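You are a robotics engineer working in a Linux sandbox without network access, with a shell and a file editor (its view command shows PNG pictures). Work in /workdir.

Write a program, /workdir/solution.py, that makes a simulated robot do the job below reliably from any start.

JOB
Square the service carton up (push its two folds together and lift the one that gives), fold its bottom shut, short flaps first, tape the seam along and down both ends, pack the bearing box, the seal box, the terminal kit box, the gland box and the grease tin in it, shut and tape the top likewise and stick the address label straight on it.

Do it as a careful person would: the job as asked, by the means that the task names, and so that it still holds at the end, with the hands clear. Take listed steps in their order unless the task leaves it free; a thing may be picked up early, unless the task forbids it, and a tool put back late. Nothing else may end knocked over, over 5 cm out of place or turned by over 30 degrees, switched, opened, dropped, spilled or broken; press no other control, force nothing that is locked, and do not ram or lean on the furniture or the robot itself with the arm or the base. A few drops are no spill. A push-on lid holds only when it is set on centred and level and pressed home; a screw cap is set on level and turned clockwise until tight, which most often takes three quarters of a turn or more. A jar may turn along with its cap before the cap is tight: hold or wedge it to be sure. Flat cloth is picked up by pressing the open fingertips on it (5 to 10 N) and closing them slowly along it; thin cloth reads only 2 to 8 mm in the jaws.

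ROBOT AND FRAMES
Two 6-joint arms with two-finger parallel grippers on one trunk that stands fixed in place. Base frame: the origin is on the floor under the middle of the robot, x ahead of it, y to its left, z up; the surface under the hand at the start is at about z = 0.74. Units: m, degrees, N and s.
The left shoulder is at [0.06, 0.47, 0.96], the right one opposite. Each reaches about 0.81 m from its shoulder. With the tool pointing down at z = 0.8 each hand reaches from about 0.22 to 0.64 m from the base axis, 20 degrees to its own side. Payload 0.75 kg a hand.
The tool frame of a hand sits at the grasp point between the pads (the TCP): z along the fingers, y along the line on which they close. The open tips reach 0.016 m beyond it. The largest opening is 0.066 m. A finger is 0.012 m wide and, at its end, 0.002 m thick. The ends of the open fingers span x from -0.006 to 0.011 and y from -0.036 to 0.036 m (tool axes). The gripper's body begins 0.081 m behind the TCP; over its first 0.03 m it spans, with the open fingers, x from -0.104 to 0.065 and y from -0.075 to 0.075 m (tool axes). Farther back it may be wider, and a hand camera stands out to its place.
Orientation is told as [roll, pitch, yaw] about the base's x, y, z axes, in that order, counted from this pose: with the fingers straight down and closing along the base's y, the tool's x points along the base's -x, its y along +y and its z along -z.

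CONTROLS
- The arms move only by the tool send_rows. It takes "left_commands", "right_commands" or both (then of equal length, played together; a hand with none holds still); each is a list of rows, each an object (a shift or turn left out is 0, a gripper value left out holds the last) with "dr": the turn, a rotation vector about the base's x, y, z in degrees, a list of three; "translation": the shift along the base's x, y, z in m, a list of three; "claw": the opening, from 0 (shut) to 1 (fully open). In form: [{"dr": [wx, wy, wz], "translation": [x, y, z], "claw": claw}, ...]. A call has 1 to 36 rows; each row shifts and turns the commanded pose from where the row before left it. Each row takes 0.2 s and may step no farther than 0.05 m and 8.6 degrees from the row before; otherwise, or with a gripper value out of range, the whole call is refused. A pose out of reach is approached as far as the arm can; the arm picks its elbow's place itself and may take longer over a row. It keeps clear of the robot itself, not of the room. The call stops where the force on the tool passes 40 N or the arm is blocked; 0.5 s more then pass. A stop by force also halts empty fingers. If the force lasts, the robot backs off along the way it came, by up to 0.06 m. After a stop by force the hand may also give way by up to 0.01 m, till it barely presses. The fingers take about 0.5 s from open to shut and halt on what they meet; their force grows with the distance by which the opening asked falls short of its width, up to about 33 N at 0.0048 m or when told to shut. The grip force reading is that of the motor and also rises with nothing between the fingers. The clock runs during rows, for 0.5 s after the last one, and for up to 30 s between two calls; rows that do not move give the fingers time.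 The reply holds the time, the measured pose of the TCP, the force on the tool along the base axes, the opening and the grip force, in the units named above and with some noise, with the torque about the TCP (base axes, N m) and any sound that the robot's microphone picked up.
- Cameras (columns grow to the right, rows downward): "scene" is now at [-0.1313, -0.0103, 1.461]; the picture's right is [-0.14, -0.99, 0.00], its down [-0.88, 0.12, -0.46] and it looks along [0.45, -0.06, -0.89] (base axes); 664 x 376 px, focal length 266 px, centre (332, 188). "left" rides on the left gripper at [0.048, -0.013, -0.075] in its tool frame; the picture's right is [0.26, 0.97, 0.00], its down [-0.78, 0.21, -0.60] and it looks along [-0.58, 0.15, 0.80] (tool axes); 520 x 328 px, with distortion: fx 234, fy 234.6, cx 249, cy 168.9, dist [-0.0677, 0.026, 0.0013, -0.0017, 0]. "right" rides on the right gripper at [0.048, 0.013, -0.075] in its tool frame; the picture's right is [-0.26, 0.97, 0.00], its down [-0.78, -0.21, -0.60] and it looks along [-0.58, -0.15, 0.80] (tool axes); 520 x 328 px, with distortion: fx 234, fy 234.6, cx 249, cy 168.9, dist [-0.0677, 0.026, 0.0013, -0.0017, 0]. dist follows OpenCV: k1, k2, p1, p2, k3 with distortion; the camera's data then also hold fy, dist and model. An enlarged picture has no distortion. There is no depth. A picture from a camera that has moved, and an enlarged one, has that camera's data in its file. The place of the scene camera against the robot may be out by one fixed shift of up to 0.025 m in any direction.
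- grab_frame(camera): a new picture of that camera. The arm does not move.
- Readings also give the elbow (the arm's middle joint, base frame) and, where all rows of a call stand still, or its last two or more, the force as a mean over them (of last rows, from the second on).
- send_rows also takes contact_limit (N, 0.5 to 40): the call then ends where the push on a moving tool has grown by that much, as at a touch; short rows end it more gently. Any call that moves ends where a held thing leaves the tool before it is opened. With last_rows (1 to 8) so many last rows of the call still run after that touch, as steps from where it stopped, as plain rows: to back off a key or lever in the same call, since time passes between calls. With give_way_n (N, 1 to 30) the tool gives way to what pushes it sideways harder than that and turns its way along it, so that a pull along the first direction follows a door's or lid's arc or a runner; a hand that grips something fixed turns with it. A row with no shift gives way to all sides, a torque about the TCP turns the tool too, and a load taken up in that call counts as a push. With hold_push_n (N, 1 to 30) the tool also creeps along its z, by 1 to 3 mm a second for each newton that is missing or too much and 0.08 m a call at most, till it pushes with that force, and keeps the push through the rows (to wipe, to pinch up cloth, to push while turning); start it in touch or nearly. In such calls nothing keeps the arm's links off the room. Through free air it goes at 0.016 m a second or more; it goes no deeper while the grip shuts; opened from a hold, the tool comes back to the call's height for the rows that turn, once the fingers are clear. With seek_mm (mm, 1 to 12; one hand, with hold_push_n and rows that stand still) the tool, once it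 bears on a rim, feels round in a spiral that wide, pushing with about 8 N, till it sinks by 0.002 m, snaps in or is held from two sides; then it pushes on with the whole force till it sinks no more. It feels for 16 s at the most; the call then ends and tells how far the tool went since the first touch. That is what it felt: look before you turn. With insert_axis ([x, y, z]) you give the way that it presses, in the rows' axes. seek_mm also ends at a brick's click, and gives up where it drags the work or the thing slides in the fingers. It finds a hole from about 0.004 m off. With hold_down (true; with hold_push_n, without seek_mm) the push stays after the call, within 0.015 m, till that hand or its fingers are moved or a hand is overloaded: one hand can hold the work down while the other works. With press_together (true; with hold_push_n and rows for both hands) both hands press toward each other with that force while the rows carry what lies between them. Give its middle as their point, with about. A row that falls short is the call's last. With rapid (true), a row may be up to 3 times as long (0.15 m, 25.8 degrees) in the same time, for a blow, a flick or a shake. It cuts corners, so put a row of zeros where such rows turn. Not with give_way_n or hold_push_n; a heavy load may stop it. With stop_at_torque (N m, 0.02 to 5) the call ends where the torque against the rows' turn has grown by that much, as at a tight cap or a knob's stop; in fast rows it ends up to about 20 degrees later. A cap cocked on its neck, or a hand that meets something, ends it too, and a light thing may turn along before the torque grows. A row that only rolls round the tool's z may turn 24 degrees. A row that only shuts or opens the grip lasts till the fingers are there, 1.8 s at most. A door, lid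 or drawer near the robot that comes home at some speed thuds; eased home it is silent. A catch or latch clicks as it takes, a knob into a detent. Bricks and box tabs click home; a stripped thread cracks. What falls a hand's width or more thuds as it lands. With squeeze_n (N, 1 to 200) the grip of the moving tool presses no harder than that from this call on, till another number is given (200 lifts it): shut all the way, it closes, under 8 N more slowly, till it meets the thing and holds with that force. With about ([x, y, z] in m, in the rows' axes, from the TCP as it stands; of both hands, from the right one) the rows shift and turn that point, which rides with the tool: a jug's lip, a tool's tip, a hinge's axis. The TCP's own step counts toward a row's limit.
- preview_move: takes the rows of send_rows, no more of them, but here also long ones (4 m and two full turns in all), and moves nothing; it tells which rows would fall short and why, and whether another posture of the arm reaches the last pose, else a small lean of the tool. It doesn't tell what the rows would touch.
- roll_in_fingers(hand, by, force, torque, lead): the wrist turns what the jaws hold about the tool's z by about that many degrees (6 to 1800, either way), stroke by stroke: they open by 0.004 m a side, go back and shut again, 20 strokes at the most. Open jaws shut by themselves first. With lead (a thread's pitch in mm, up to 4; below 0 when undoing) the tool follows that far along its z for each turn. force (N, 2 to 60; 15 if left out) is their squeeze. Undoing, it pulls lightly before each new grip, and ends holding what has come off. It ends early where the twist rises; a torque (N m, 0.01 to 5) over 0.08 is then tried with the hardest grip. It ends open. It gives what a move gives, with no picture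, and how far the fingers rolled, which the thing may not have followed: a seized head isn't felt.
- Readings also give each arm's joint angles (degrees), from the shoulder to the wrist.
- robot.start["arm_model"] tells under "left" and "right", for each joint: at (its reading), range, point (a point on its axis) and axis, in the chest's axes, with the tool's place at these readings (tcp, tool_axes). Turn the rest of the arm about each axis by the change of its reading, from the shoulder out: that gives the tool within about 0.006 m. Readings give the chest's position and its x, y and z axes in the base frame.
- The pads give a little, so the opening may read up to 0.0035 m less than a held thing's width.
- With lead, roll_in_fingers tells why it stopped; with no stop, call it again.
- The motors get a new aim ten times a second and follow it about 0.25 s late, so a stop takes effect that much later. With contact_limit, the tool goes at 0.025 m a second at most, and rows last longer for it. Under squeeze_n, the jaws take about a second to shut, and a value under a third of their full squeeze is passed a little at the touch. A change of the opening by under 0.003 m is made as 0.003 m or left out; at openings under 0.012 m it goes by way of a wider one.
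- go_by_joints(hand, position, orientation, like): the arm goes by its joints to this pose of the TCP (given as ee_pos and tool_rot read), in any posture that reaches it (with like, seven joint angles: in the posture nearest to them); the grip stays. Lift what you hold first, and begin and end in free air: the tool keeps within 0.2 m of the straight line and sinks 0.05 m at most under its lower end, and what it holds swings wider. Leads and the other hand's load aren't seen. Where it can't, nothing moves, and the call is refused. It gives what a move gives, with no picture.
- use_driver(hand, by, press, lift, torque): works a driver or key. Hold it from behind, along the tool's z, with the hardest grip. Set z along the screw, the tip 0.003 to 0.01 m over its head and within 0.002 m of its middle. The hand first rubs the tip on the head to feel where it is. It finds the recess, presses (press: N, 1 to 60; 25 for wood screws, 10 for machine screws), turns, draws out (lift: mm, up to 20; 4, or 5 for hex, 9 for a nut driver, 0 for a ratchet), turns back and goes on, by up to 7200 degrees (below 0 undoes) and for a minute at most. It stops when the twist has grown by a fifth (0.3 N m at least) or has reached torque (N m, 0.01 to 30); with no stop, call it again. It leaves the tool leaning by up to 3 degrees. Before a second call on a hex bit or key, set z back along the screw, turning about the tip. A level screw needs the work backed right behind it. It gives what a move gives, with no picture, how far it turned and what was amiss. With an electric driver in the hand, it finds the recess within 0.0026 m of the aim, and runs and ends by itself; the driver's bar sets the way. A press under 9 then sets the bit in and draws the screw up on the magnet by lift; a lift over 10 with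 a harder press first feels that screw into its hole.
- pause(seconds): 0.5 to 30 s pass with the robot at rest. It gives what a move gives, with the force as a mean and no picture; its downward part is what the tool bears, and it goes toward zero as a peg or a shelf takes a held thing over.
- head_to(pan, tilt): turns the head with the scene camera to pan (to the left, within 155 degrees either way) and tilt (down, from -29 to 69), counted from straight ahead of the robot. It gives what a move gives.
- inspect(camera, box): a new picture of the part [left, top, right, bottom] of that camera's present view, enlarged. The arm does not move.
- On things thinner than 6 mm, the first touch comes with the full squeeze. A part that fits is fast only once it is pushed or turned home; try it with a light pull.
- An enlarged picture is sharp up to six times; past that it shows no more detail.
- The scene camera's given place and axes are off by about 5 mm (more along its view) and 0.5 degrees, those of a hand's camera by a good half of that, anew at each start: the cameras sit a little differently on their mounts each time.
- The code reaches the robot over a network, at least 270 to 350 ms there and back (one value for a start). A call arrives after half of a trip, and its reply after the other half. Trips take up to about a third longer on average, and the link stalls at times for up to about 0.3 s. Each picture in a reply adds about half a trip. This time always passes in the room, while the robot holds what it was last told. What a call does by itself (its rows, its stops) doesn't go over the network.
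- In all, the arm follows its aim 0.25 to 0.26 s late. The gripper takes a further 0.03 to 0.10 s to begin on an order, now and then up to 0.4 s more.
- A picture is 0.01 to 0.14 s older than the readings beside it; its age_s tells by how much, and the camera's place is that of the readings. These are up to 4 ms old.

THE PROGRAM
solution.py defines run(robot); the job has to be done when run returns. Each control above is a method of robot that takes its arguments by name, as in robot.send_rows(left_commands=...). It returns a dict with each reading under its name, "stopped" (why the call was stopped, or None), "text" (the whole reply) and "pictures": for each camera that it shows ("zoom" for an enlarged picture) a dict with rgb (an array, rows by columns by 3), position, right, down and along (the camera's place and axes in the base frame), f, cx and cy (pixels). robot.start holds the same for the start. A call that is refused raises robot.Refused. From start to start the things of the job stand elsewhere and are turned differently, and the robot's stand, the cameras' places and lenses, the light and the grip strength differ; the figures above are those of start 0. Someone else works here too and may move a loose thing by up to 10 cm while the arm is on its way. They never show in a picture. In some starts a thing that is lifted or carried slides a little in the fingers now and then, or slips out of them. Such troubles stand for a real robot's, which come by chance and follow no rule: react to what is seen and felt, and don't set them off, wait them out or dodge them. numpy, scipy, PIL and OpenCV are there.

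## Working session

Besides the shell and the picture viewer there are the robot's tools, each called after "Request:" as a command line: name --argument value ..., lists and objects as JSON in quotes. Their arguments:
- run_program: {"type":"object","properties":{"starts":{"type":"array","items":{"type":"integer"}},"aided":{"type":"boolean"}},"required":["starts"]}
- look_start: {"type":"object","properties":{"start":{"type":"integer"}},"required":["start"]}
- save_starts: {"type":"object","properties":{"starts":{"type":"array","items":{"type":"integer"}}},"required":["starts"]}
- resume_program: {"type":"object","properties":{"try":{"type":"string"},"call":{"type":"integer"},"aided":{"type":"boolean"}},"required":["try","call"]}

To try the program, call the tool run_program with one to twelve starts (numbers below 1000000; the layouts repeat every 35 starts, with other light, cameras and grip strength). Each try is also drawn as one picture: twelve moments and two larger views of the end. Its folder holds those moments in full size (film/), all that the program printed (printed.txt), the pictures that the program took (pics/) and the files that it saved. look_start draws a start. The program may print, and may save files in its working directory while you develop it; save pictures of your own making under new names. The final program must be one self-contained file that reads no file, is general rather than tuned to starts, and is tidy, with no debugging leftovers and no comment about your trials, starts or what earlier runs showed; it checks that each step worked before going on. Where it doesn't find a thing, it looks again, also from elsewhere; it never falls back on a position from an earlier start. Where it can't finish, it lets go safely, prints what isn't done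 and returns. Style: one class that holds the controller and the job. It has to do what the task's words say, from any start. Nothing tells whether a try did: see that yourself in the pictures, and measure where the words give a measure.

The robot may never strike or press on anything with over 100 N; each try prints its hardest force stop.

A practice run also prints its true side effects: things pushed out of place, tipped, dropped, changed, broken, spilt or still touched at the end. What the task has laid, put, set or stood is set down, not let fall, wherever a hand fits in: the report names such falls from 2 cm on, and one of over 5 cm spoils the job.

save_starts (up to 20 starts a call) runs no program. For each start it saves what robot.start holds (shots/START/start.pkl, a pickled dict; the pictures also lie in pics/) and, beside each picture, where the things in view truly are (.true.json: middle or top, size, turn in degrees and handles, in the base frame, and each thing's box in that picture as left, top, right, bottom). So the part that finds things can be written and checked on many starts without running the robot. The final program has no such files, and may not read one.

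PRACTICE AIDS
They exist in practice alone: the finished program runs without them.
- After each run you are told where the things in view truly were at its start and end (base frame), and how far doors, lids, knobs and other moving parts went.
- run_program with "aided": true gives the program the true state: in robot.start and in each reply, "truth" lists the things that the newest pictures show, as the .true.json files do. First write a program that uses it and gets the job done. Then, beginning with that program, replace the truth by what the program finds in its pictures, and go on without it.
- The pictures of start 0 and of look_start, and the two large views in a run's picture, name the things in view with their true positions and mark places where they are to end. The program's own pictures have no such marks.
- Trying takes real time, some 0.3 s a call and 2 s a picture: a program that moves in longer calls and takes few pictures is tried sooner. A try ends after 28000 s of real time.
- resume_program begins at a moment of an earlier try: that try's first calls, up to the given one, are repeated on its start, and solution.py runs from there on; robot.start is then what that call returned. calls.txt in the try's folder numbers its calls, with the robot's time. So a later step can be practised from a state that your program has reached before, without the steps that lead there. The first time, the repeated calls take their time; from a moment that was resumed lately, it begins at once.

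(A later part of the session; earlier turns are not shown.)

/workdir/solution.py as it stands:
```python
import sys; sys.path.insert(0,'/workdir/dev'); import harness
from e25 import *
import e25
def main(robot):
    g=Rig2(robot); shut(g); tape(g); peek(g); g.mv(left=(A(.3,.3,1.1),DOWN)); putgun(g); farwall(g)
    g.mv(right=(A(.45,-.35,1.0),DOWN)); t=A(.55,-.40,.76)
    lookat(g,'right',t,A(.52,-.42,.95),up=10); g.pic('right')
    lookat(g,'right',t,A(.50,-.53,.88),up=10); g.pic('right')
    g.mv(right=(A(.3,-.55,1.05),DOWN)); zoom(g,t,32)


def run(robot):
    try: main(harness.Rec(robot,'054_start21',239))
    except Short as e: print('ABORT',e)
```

View /workdir/dev/v.png

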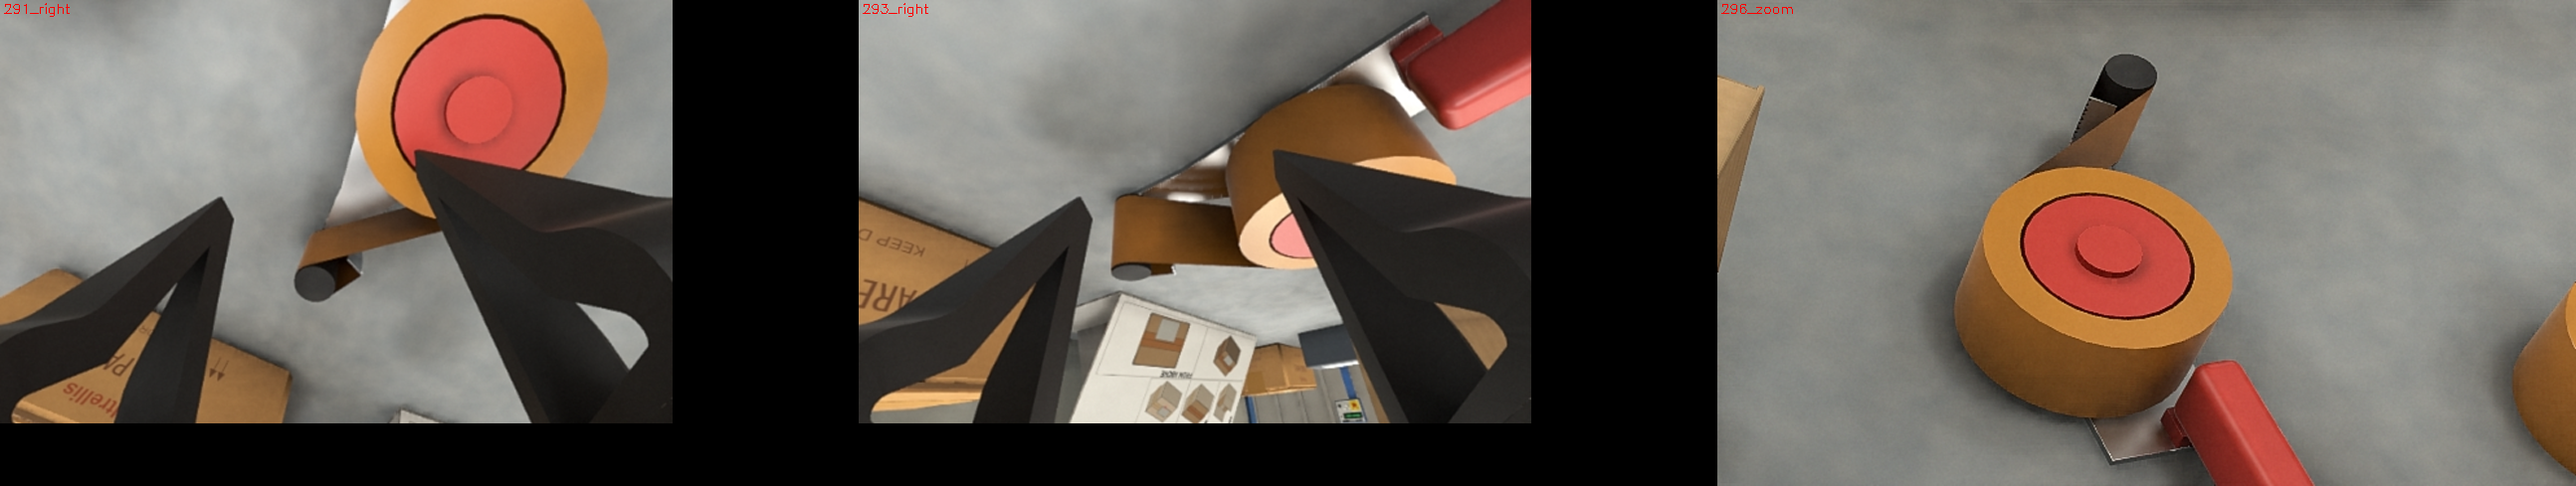

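```bash
cd /workdir; ls dev; ls runs | tail -5
```

```text
__pycache__
cam.py
e1.py
e10.py
e10b.py
e11.py
e12.py
e13.py
e14.py
e15.py
e16.py
e17.py
e18.py
e19.py
e2.py
e20.py
e21.py
e22.py
e23.py
e24.py
e25.py
e26.py
e3.py
e4.py
e5.py
e6.py
e7.py
e8.py
e9.py
fit2.py
fitk.py
harness.py
last.sh
lib.py
m0.png
m1.png
mk.py
mont.py
rig.py
v.png
051_start21
052_start21
053_start21
054_start21
055_start21
```

```bash
cd /workdir; cat dev/lib.py dev/rig.py dev/harness.py dev/mk.py dev/last.sh
```

```text
import numpy as np, json, sys, warnings; warnings.simplefilter("ignore")
from scipy.spatial.transform import Rotation as Rot
np.set_printoptions(precision=4,suppress=True,linewidth=200)
A=lambda *a: np.array(a[0] if len(a)==1 else a,float)
DOWN=np.diag([-1.,1,-1]); H=('left','right')
def unit(v): v=np.asarray(v,float); return v/np.linalg.norm(v)
def rot(rpy): return Rot.from_euler('xyz',rpy,degrees=True).as_matrix()@DOWN
def rpy(R): return Rot.from_matrix(R@DOWN).as_euler('xyz',degrees=True)
def turn(axis,deg): return Rot.from_rotvec(unit(axis)*np.radians(deg)).as_matrix()
def rz(d): return turn([0,0,1],d)
def rv(R): return Rot.from_matrix(R).as_rotvec(degrees=True)
def frame(z,y=None,x=None):
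    z=unit(z)
    if y is not None: x=unit(np.cross(y,z))
    else: x=unit(np.asarray(x)-z*(z@np.asarray(x)))
    return np.stack([x,np.cross(z,x),z],1)
def aim(yaw,lean,roll=0):
    "fingers lean from straight down toward the heading yaw; roll about the fingers"
    return rz(yaw)@turn([0,1,0],-lean)@DOWN@rz(roll)
LO=A(-175,-104,2,-175,-105,-175); HI=A(175,70,178,175,126,175)
def fk(h,q,links=False):
    s=1 if h=='right' else -1
    R=rz(s*q[0]); p0=A(.06,-.47*s,.96)
    R=R@turn([0,1,0],q[1]); p1=p0+R@A(.06,0,.3)
    R=R@turn([0,1,0],q[2]); p2=p1+R@A(0,0,.3)
    R=R@rz(s*q[3])@turn([0,1,0],q[4])@rz(s*q[5]); p3=p2+R@A(0,0,.1998)
    return (p0,p1,p2,p3,R) if links else (p3,R)
def ik(h,p,R,flip=False):
    s=1 if h=='right' else -1
    w=p-R[:,2]*.1998-A(.06,-.47*s,.96); a=np.hypot(.06,.3); off=np.degrees(np.arctan2(.06,.3))
    r=np.hypot(w[0],w[1]); d=np.linalg.norm(w); c=(d*d-a*a-.09)/(2*a*.3)
    if abs(c)>1: return None
    e=np.arccos(c); q1=np.degrees(np.arctan2(w[1],w[0]))
    q2=np.degrees(np.arctan2(r,w[2])-np.arctan2(.3*np.sin(e),a+.3*np.cos(e)))-off; q3=np.degrees(e)+off
    M=(rz(q1)@turn([0,1,0],q2+q3)).T@R
    q4,q5,q6=Rot.from_matrix(M).as_euler('ZYZ',degrees=True)
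    if flip: q4,q5,q6=(q4+360)%360-180,-q5,(q6+360)%360-180
    return A(s*q1,q2,q3,s*q4,q5,s*q6)
class Rig:
    def __init__(s,robot):
        s.r=robot; s.last=robot.start; s.truth={}
        s.cmd={h:s.pose(h) for h in H}; s.f=open('dbg.txt','w') if robot._r else sys.stdout; s.note(robot.start)
    def log(s,*a):
        if s.r._r: print(f'[{s.r.n}]',*a,file=s.f,flush=True)
    def note(s,r):
        if 'left_ee_pos' in r: s.last=r
        for t in r.get('truth',[]) or []: s.truth[t['name'].replace('service carton','c').strip()]=t
        return r
    def pose(s,h): return A(s.last[h+'_ee_pos']),rot(s.last[h+'_tool_rot'])
    def q(s,h): return A(s.last[h+'_joint angles'])[[0,1,3,4,5,6]]
    def go(s,left=None,right=None,v=0.15,w=35,rest=1,claw=None,quiet=False,**kw):
        "left/right: a pose or a list of poses (same count)"
        W={h:([x] if isinstance(x,tuple) else list(x)) for h,x in (('left',left),('right',right)) if x is not None}
        cur={h:s.cmd[h] for h in W}; rows={h:[] for h in W}; poses={h:[] for h in W}
        for k in range(max(map(len,W.values()))):
            T={h:W[h][min(k,len(W[h])-1)] for h in W}
            T={h:(A(T[h][0]),cur[h][1] if T[h][1] is None else T[h][1]) for h in W}
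            D={h:(T[h][0]-cur[h][0],rv(T[h][1]@cur[h][1].T)) for h in W}
            n=max(1,int(np.ceil(max(max(np.linalg.norm(d)/v,np.linalg.norm(a)/w) for d,a in D.values())/.2-1e-6)))
            for h in W:
                for i in range(n):
                    rows[h].append({'translation':[float(x) for x in D[h][0]/n],'dr':[float(x) for x in D[h][1]/n]})
                    poses[h].append((cur[h][0]+D[h][0]*(i+1)/n,Rot.from_rotvec(D[h][1]*(i+1)/n,degrees=True).as_matrix()@cur[h][1]))
                cur[h]=T[h]
        for h in W:
            rows[h]+=[{} for _ in range(rest)]; poses[h]+=[cur[h]]*rest
            c=claw.get(h) if isinstance(claw,dict) else claw
            if c is not None: rows[h][0]['claw']=float(c)
        N=len(rows[h])
        for i in range(0,N,36):
            r=s.note(s.r.send_rows(**{h+'_commands':rows[h][i:i+36] for h in W},**kw))
            for h in W: s.cmd[h]=poses[h][min(i+36,N)-1]
            if r['stopped']:
                s.log('STOPPED',r['stopped'][:90])
                for h in W: s.cmd[h]=s.pose(h)
                break
        if not quiet:
            for h in W:
                p,R=s.pose(h)
                s.log(h[0],'cmd',cur[h][0],'err',((p-cur[h][0])*1e3).round(1),rv(R@cur[h][1].T).round(1),'F',r[h+'_ft_force'],'q',s.q(h).round().astype(int),'op',r[h+'_opening'])
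        extra=[l for l in r['text'].split('\n') if not l.startswith(('stopped','stops so far','t:','left_','right_','chest','head','left joints','right joints'))]
        if extra: s.log(extra)
        return r
    def grip(s,h,claw,**kw):
        r=s.note(s.r.send_rows(**{h+'_commands':[{'claw':float(claw)},{}]},**kw)); s.log('grip',h,claw,r[h+'_opening'],r[h+'_gripper_force'],r['stopped']); return r
    def jgo(s,h,p,R,flip=False):
        q=ik(h,A(p),R,flip); kw={}
        if q is not None: kw['like']=[float(x) for x in np.insert(q,2,0)]
        r=s.note(s.r.go_by_joints(hand=h,position=[float(x) for x in p],orientation=[float(x) for x in rpy(R)],**kw)); s.cmd[h]=(A(p),R)
        pp,RR=s.pose(h); s.log('jgo',h,A(p),'err',((pp-A(p))*1e3).round(1),rv(RR@R.T).round(1),s.q(h).round(),r['stopped']); return r
    def pic(s,cam='scene',box=None):
        r=s.note(s.r.inspect(camera=cam,box=[int(b) for b in box]) if box is not None else s.r.grab_frame(camera=cam)); return next(iter(r['pictures'].values()))
    def state(s):
        o=[]
        for n,t in s.truth.items():
            if n=='c': o.append(f"c {(A(t['centre'])*1e3).round().astype(int)} {t['yaw']:.0f} {t['tilt']}")
            elif n.startswith('c ') and 'now' in t: o.append(''.join(w[0] for w in n.split()[1:3])+f" {t['now']:.0f}")
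        s.log(' '.join(sorted(x for x in o if not x.startswith('bw'))))

Z=A(0,0,1)
def tip(p,R): return (A(p)-R[:,2]*.016,R)
def cframe(g):
    t=g.truth['c inside']; Y=t['yaw']; u=rz(Y)@A(1,0,0); w=rz(Y)@A(0,1,0)
    c=A(t['top'])+w*.0445; c[2]=.74
    return c,Y,u,w
def touch(g,h,d=-Z,step=.004,most=.04,keep=.002):
    "step along d until the tool stops following"
    p=g.pose(h)[0]; stalls=0
    for i in range(int(most/step)):
        g.go(**{h:(g.cmd[h][0]+d*step,None)},v=.03,quiet=True); n=g.pose(h)[0]; m=(n-p)@d; p=n
        if m<step*.35:
            g.log('touch',h,p,'err',((p-g.cmd[h][0])*1e3).round(1),g.last[h+'_ft_force'],i); return p
def at(p,R,off): return (A(p)-R@A(off),R)
def jac(h,q):
    p,R=fk(h,q); J=np.zeros((6,6))
    for i in range(6):
        d=np.array(q,float); d[i]+=1e-3; p2,R2=fk(h,d); J[:3,i]=(p2-p)/np.radians(1e-3); J[3:,i]=rv(R2@R.T)/1e-3
    return J
def servo(g,left=None,right=None,n=3,tol=.0007,free=None,v=.05,gain=.8):
    "correct the command until the reading is at the pose; free: direction not corrected"
    T={h:x for h,x in (('left',left),('right',right)) if x is not None}
    for i in range(n):
        C={}; worst=0
        for h,(p,R) in T.items():
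            pp,RR=g.pose(h); e=p-pp; a=rv(R@RR.T)
            if free is not None: e=e-free*(e@free)
            worst=max(worst,np.linalg.norm(e)); C[h]=(g.cmd[h][0]+gain*e,Rot.from_rotvec(gain*a,degrees=True).as_matrix()@g.cmd[h][1])
        if worst<tol: break
        g.go(**C,v=v,quiet=True)
def show(g,*hs):
    for h in hs or H:
        p,R=g.pose(h); g.log(h[0],p,rpy(R).round(1),'err',((p-g.cmd[h][0])*1e3).round(1),rv(R@g.cmd[h][1].T).round(1),'F',g.last[h+'_ft_force'],'q',g.q(h).round().astype(int),g.last[h+'_opening'])
KJ=A(78,180,180,50,50,20); SAG=A(0,.55,.35,0,0,0)
def lead(h,p,R,F=(0,0,0),M=(0,0,0)):
    "command that holds the pose while the hand exerts F, M"
    q=ik(h,A(p),R); return fk(h,q-SAG+np.degrees(jac(h,q).T@np.r_[F,M]/KJ))
def tstate(g,n):
    t=g.truth[n]; g.log(n,t['centre'],t.get('size'),'yaw',t['yaw'],'tilt',t['tilt'],t.get('foot_top_z'),t.get('handles',''),{k:v for k,v in t.items() if k not in('name','centre','size','yaw','tilt','foot_top_z','handles')})
def zoom(g,P,half=60,cam='scene'):
    from cam import proj
    if not hasattr(g,'p0'): g.p0=g.pic()
    c=proj(g.p0,A(P)); c=np.clip(c,[half*1.76,half],[664-half*1.76,376-half]); return g.pic(cam,[c[0]-half*1.76,c[1]-half,c[0]+half*1.76,c[1]+half])
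from lib import *
from cam import *
KJ=A(78,180,180,50,50,20)
def jac(h,q):
    s=1 if h=='right' else -1
    p0,p1,p2,p3,R=fk(h,q,True); R1=rz(s*q[0]); y=R1[:,1]; f=unit(p2-p1); w=R@rz(-s*q[5])[:,1]
    ax=[s*Z,y,y,s*f,w,s*R[:,2]]; pt=[p0,p0,p1,p2,p2,p2]
    return np.array([np.r_[np.cross(a,p3-p),a] for a,p in zip(ax,pt)]).T
def slerp(a,b,t): return (a[0]+(b[0]-a[0])*t, Rot.from_rotvec(rv(b[1]@a[1].T)*t,degrees=True).as_matrix()@a[1])
class Short(Exception): pass
class Rig2(Rig):
    strict=True
    def __init__(s,robot):
        Rig.__init__(s,robot)
        s.aim=dict(s.cmd); s.way={h:np.zeros(6) for h in H}; s.push={h:np.zeros(6) for h in H}; s.trim={h:np.zeros(6) for h in H}
        s.flip={h:False for h in H}; s.load={h:np.zeros(3) for h in H}; s.wt={h:0. for h in H}
    def joints(s,h,P,near=None):
        q=ik(h,P[0],P[1],s.flip[h])
        if q is None or (q<LO).any() or (q>HI).any(): raise Short(f'{h} {P[0]} {rpy(P[1]).round()} {q}')
        return q
    def lead(s,h,P,q,way,push):
        J=jac(h,q); l=J[2]
        sag=A(0,-.15-2.2*l[1],.45,-2.6*l[3],-1.2*l[4],0); fr=A(.15,.1+1.15*abs(l[1]),.32,.18,.22,.1)
        W=push+np.r_[Z*s.wt[h],np.cross(P[1]@s.load[h],Z*s.wt[h])]
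        return fk(h,q-sag+fr*way+np.degrees(J.T@W/KJ)+s.trim[h])
    def mv(s,left=None,right=None,v=.15,w=35,rest=1,claw=None,push=None,quiet=True,fric=1.,rows=1,**kw):
        W={h:([x] if isinstance(x,tuple) else list(x)) for h,x in (('left',left),('right',right)) if x is not None}
        for h in (push or {}): W.setdefault(h,[s.aim[h]])
        path={h:[s.aim[h]] for h in W}
        for k in range(max(map(len,W.values()))):
            T={h:W[h][min(k,len(W[h])-1)] for h in W}; cur={h:path[h][-1] for h in W}
            T={h:(cur[h][0] if T[h][0] is None else A(T[h][0]),cur[h][1] if T[h][1] is None else T[h][1]) for h in W}
            n=max(rows,int(np.ceil(max(max(np.linalg.norm(T[h][0]-cur[h][0])/v,np.linalg.norm(rv(T[h][1]@cur[h][1].T))/w) for h in W)/.2-1e-6)))
            for h in W: path[h]+=[slerp(cur[h],T[h],(i+1)/n) for i in range(n)]
        plan={}
        for h in W:
            f0=s.push[h]; f1=f0 if h not in (push or {}) else np.r_[push[h],np.zeros(6)][:6]
            q0=s.joints(h,path[h][0]) ; way=s.way[h]; N=len(path[h])-1; out=[]; last=s.cmd[h]
            for i,P in enumerate(path[h][1:]):
                q=s.joints(h,P); way=np.clip(way+(q-q0)/.04,-1,1); q0=q; f=f0+(f1-f0)*(i+1)/N
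                out.append((P,s.lead(h,P,q,way*fric,f),way,f))
            plan[h]=out
        seq={h:[] for h in W}; cur={h:s.cmd[h] for h in W}
        for i in range(N):
            m=max(1,int(np.ceil(max(max(np.linalg.norm(plan[h][i][1][0]-cur[h][0])/.049,np.linalg.norm(rv(plan[h][i][1][1]@cur[h][1].T))/8.5) for h in W))))
            for h in W:
                a=cur[h]
                for j in range(m):
                    b=slerp(a,plan[h][i][1],(j+1)/m)
                    seq[h].append(({'translation':(b[0]-cur[h][0]).tolist(),'dr':rv(b[1]@cur[h][1].T).tolist()},plan[h][i],b)); cur[h]=b
        for h in W:
            seq[h]+=[({},)+seq[h][-1][1:] for _ in range(rest)]
            c=claw.get(h) if isinstance(claw,dict) else claw
            if c is not None: seq[h][0][0]['claw']=float(c)
        N=len(seq[h])
        for i in range(0,N,36):
            r=s.note(s.r.send_rows(**{h+'_commands':[x[0] for x in seq[h][i:i+36]] for h in W},**kw))
            for h in W: _,(s.aim[h],_,s.way[h],s.push[h]),s.cmd[h]=seq[h][min(i+36,N)-1]
            extra=[l for l in r['text'].split('\n') if not l.startswith(('stopped','stops so far','t:','left_','right_','chest','head','left joints','right joints'))]
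            if extra: s.log(extra)
            if r['stopped'] or 'out of reach' in r['text']:
                s.log('STOPPED',(r['stopped'] or '')[:120])
                for h in W: s.cmd[h]=s.aim[h]=s.pose(h); s.push[h]=np.zeros(6); s.trim[h]=np.zeros(6)
                if s.strict: raise Short('stopped')
                break
        if not quiet: s.show(*W)
        return r
    def by(s,left=None,right=None,**kw):
        return s.mv(**{h:(s.aim[h][0]+A(d),None) for h,d in (('left',left),('right',right)) if d is not None},**kw)
    def err(s,h):
        p,R=s.pose(h); return np.r_[p-s.aim[h][0],rv(R@s.aim[h][1].T)]
    def felt(s,h):
        "force the hand exerts, from the joints' deflection"
        q=ik(h,*s.pose(h),s.flip[h]); qa=ik(h,*s.aim[h],s.flip[h]); J=jac(h,q)
        tau=np.radians(qa-q)*KJ+J.T@s.push[h]; wgt=1/A(.25,.8,.7,.2,.2,.1)
        return np.linalg.lstsq(J[:3].T*wgt[:,None],tau*wgt,rcond=None)[0]
    def show(s,*hs):
        I=lambda v:' '.join(str(int(round(x))) for x in v)
        s.log(*[f"{h[0].upper()} {I(s.pose(h)[0]*1e3)} e {I(s.err(h)[:3]*1e3)} f {I(s.felt(h))} op {s.last[h+'_opening']*1e3:.1f} |" for h in hs or H])
    def settle(s,*hs,n=2,tol=.001,free=None):
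        for i in range(n):
            todo=[]
            for h in hs:
                e=s.err(h)[:3]
                if free is not None: e-=free*(free@e)
                if np.linalg.norm(e)>tol:
                    d=np.degrees(np.linalg.solve(jac(h,s.joints(h,s.aim[h]))[:3,:3],-np.clip(e,-.008,.008)))
                    big=np.abs(d)>.04; s.way[h]=s.way[h].copy(); flip=big&(s.way[h][:3]*d<0)
                    s.trim[h][:3]+=d*big*np.where(flip,.5,1); s.way[h][:3][big]=np.sign(d[big]); todo.append(h)
            if not todo: return
            s.mv(**{h:s.aim[h] for h in todo})
    def jgo(s,h,p,R,flip=False):
        s.flip[h]=flip; P=(A(p),R); s.trim[h]=np.zeros(6); s.push[h]=np.zeros(6); s.way[h]=np.zeros(6)
        q=s.joints(h,P); c=s.lead(h,P,q,s.way[h],s.push[h])
        r=s.note(s.r.go_by_joints(hand=h,position=c[0].tolist(),orientation=rpy(c[1]).tolist(),like=np.insert(q,2,0).tolist()))
        s.aim[h]=P; s.cmd[h]=c
        if r['stopped']: s.log('JGO STOPPED',r['stopped'])
        return r
    def park(s):
        s.jgo('left',A(.25,.5,1.08),DOWN); s.jgo('right',A(.25,-.5,1.08),DOWN); s.r.head_to(pan=0,tilt=55); s.p0=s.pic()
    def down(s,*hs,d=-Z,step=.005,most=.04,lag=.0035):
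        "step along d until the tool lags; the aim ends where it touched"
        hs=list(hs); out={}
        for i in range(int(most/step)):
            s.by(**{h:d*step for h in hs},v=.03)
            for h in list(hs):
                e=s.err(h)[:3]
                if -e@d>lag:
                    s.log('touch',h,s.pose(h)[0],(e*1e3).round(1),i); out[h]=(s.aim[h][0]+d*(e@d),s.aim[h][1]); hs.remove(h)
            if not hs: break
        s.mv(**out,fric=0); return out
CAM={'left':(A(.048,-.013,-.075),np.stack([unit([.26,.97,0]),unit([-.78,.21,-.6]),unit([-.58,.15,.8])],1)),'right':(A(.048,.013,-.075),np.stack([unit([-.26,.97,0]),unit([-.78,-.21,-.6]),unit([-.58,-.15,.8])],1))}
def lookat(g,h,target,eye,up=12,roll=0,go=True):
    "hand camera at eye, with the target above the fingers in the picture"
    d=unit(A(target)-A(eye)); yaw=np.degrees(np.arctan2(d[1],d[0])); lean=np.degrees(np.arccos(-d[2]))
    R=aim(yaw,lean,0)@rz(roll)@turn([0,1,0],36-up); P=(A(eye)-R@CAM[h][0],R)
    if go: g.mv(**{h:[(g.aim[h][0]+Z*.05,None),P]},claw=1)
    return P
"""Development only: records every call, and replays the first calls of an earlier try."""
import pickle, os, sys, numpy as np, cv2, json
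class Mismatch(BaseException): pass
def pack(r):
    if not isinstance(r,dict): return r
    r=dict(r); P={}
    for c,p in r.get('pictures',{}).items():
        p=dict(p); p['rgb']=cv2.imencode('.png',np.ascontiguousarray(p['rgb']),[cv2.IMWRITE_PNG_COMPRESSION,1])[1].tobytes(); P[c]=p
    r['pictures']=P; return r
def unpack(r):
    if not isinstance(r,dict): return r
    r=dict(r); P={}
    for c,p in r.get('pictures',{}).items():
        p=dict(p); p['rgb']=cv2.imdecode(np.frombuffer(p['rgb'],'u1'),1); P[c]=p
    r['pictures']=P; return r
def rundir(name):
    name=str(name)
    if os.path.isdir(name): return name
    import glob
    g=glob.glob('/workdir/runs/%s*'%(name.zfill(3)+'_' if name.isdigit() else name)); return sorted(g)[0]
def load(name):
    out=[]
    with open(rundir(name)+'/log.pkl','rb') as f:
        while True:
            try: out.append(pickle.load(f))
            except EOFError: return out
def same(a,b):
    if isinstance(a,dict): return isinstance(b,dict) and a.keys()==b.keys() and all(same(a[k],b[k]) for k in a)
    if isinstance(a,(list,tuple,np.ndarray)): return isinstance(b,(list,tuple,np.ndarray)) and len(a)==len(b) and all(same(x,y) for x,y in zip(a,b))
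    if isinstance(a,(float,np.floating)): return abs(a-b)<2e-5
    return a==b
class OffRefused(Exception): pass
class Rec:
    def __init__(s,robot,replay=None,upto=0,strict=True):
        s._r=robot; s.n=0; s._log=load(replay) if replay else None; s._upto=upto if replay else 0; s._strict=strict
        s.Refused=robot.Refused if robot else OffRefused
        s._f=open('log.pkl','wb') if robot else None
        first=s._log[0] if replay else ('start',{},pack(robot.start))
        s.start=unpack(first[2]); s._w(first)
    def _w(s,e):
        if s._f: pickle.dump(e,s._f); s._f.flush()
    def __getattr__(s,name):
        def call(**kw):
            s.n+=1
            if s.n<=s._upto:
                if s.n>=len(s._log): raise Mismatch(s.n-1,'end of log')
                e=s._log[s.n]
                if e[0]!=name or (s._strict and not same(e[1],kw)): raise Mismatch(s.n-1,name,e[0])
                s._w(e)
                if isinstance(e[2],str): raise s.Refused(e[2])
                return unpack(e[2])
            try: r=getattr(s._r,name)(**kw)
            except s._r.Refused as x:
                s._w((name,kw,str(x))); raise
            s._w((name,kw,pack(r))); return r
        return call
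"""mk.py exp.py [try]: writes solution.py for an experiment; with a try, finds the call to resume from."""
import sys,os,io,contextlib
sys.path.insert(0,'/workdir/dev'); import harness
src=open(sys.argv[1]).read(); rep=None; upto=0
if len(sys.argv)>2:
    rep=os.path.basename(harness.rundir(sys.argv[2])); g={'__name__':'x'}; exec(compile(src,sys.argv[1],'exec'),g)
    R=harness.Rec(None,rep,10**9)
    try: g['main'](R); upto=R.n
    except harness.Mismatch as m: upto=m.args[0]; print(m.args)
    except g['Short'] as e: upto=R.n; print('Short',e)
    if len(sys.argv)>3: upto=min(upto,int(sys.argv[3]))
    print('resume',rep,upto)
open('/workdir/solution.py','w').write("import sys; sys.path.insert(0,'/workdir/dev'); import harness\n"+src+f"\n\ndef run(robot):\n    try: main(harness.Rec(robot,{rep!r},{upto}))\n    except Short as e: print('ABORT',e)\n")
#!/bin/bash
# last.sh [npics] [cols] [scale] [lines]: montage of the newest try's last pictures, and its log since the resume point
d=$(ls -d /workdir/runs/*/ | sort -V | tail -1); echo $d
n=$(grep -o 'harness.Rec(robot,[^)]*)' $d/solution.py | sed 's/.*,//; s/)//'); n=${n:-0}
awk -v n=$n '{k=$1; gsub(/[^0-9]/,"",k); if (k+0>n) print}' $d/dbg.txt | tail -n ${4:-40} | cut -c1-230
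[ "${1:-6}" != 0 ] && python3 /workdir/dev/mont.py /workdir/dev/v.png ${2:-3} ${3:-0.8} $(ls $d/pics/*.png | sort -V | tail -${1:-6})
true
```

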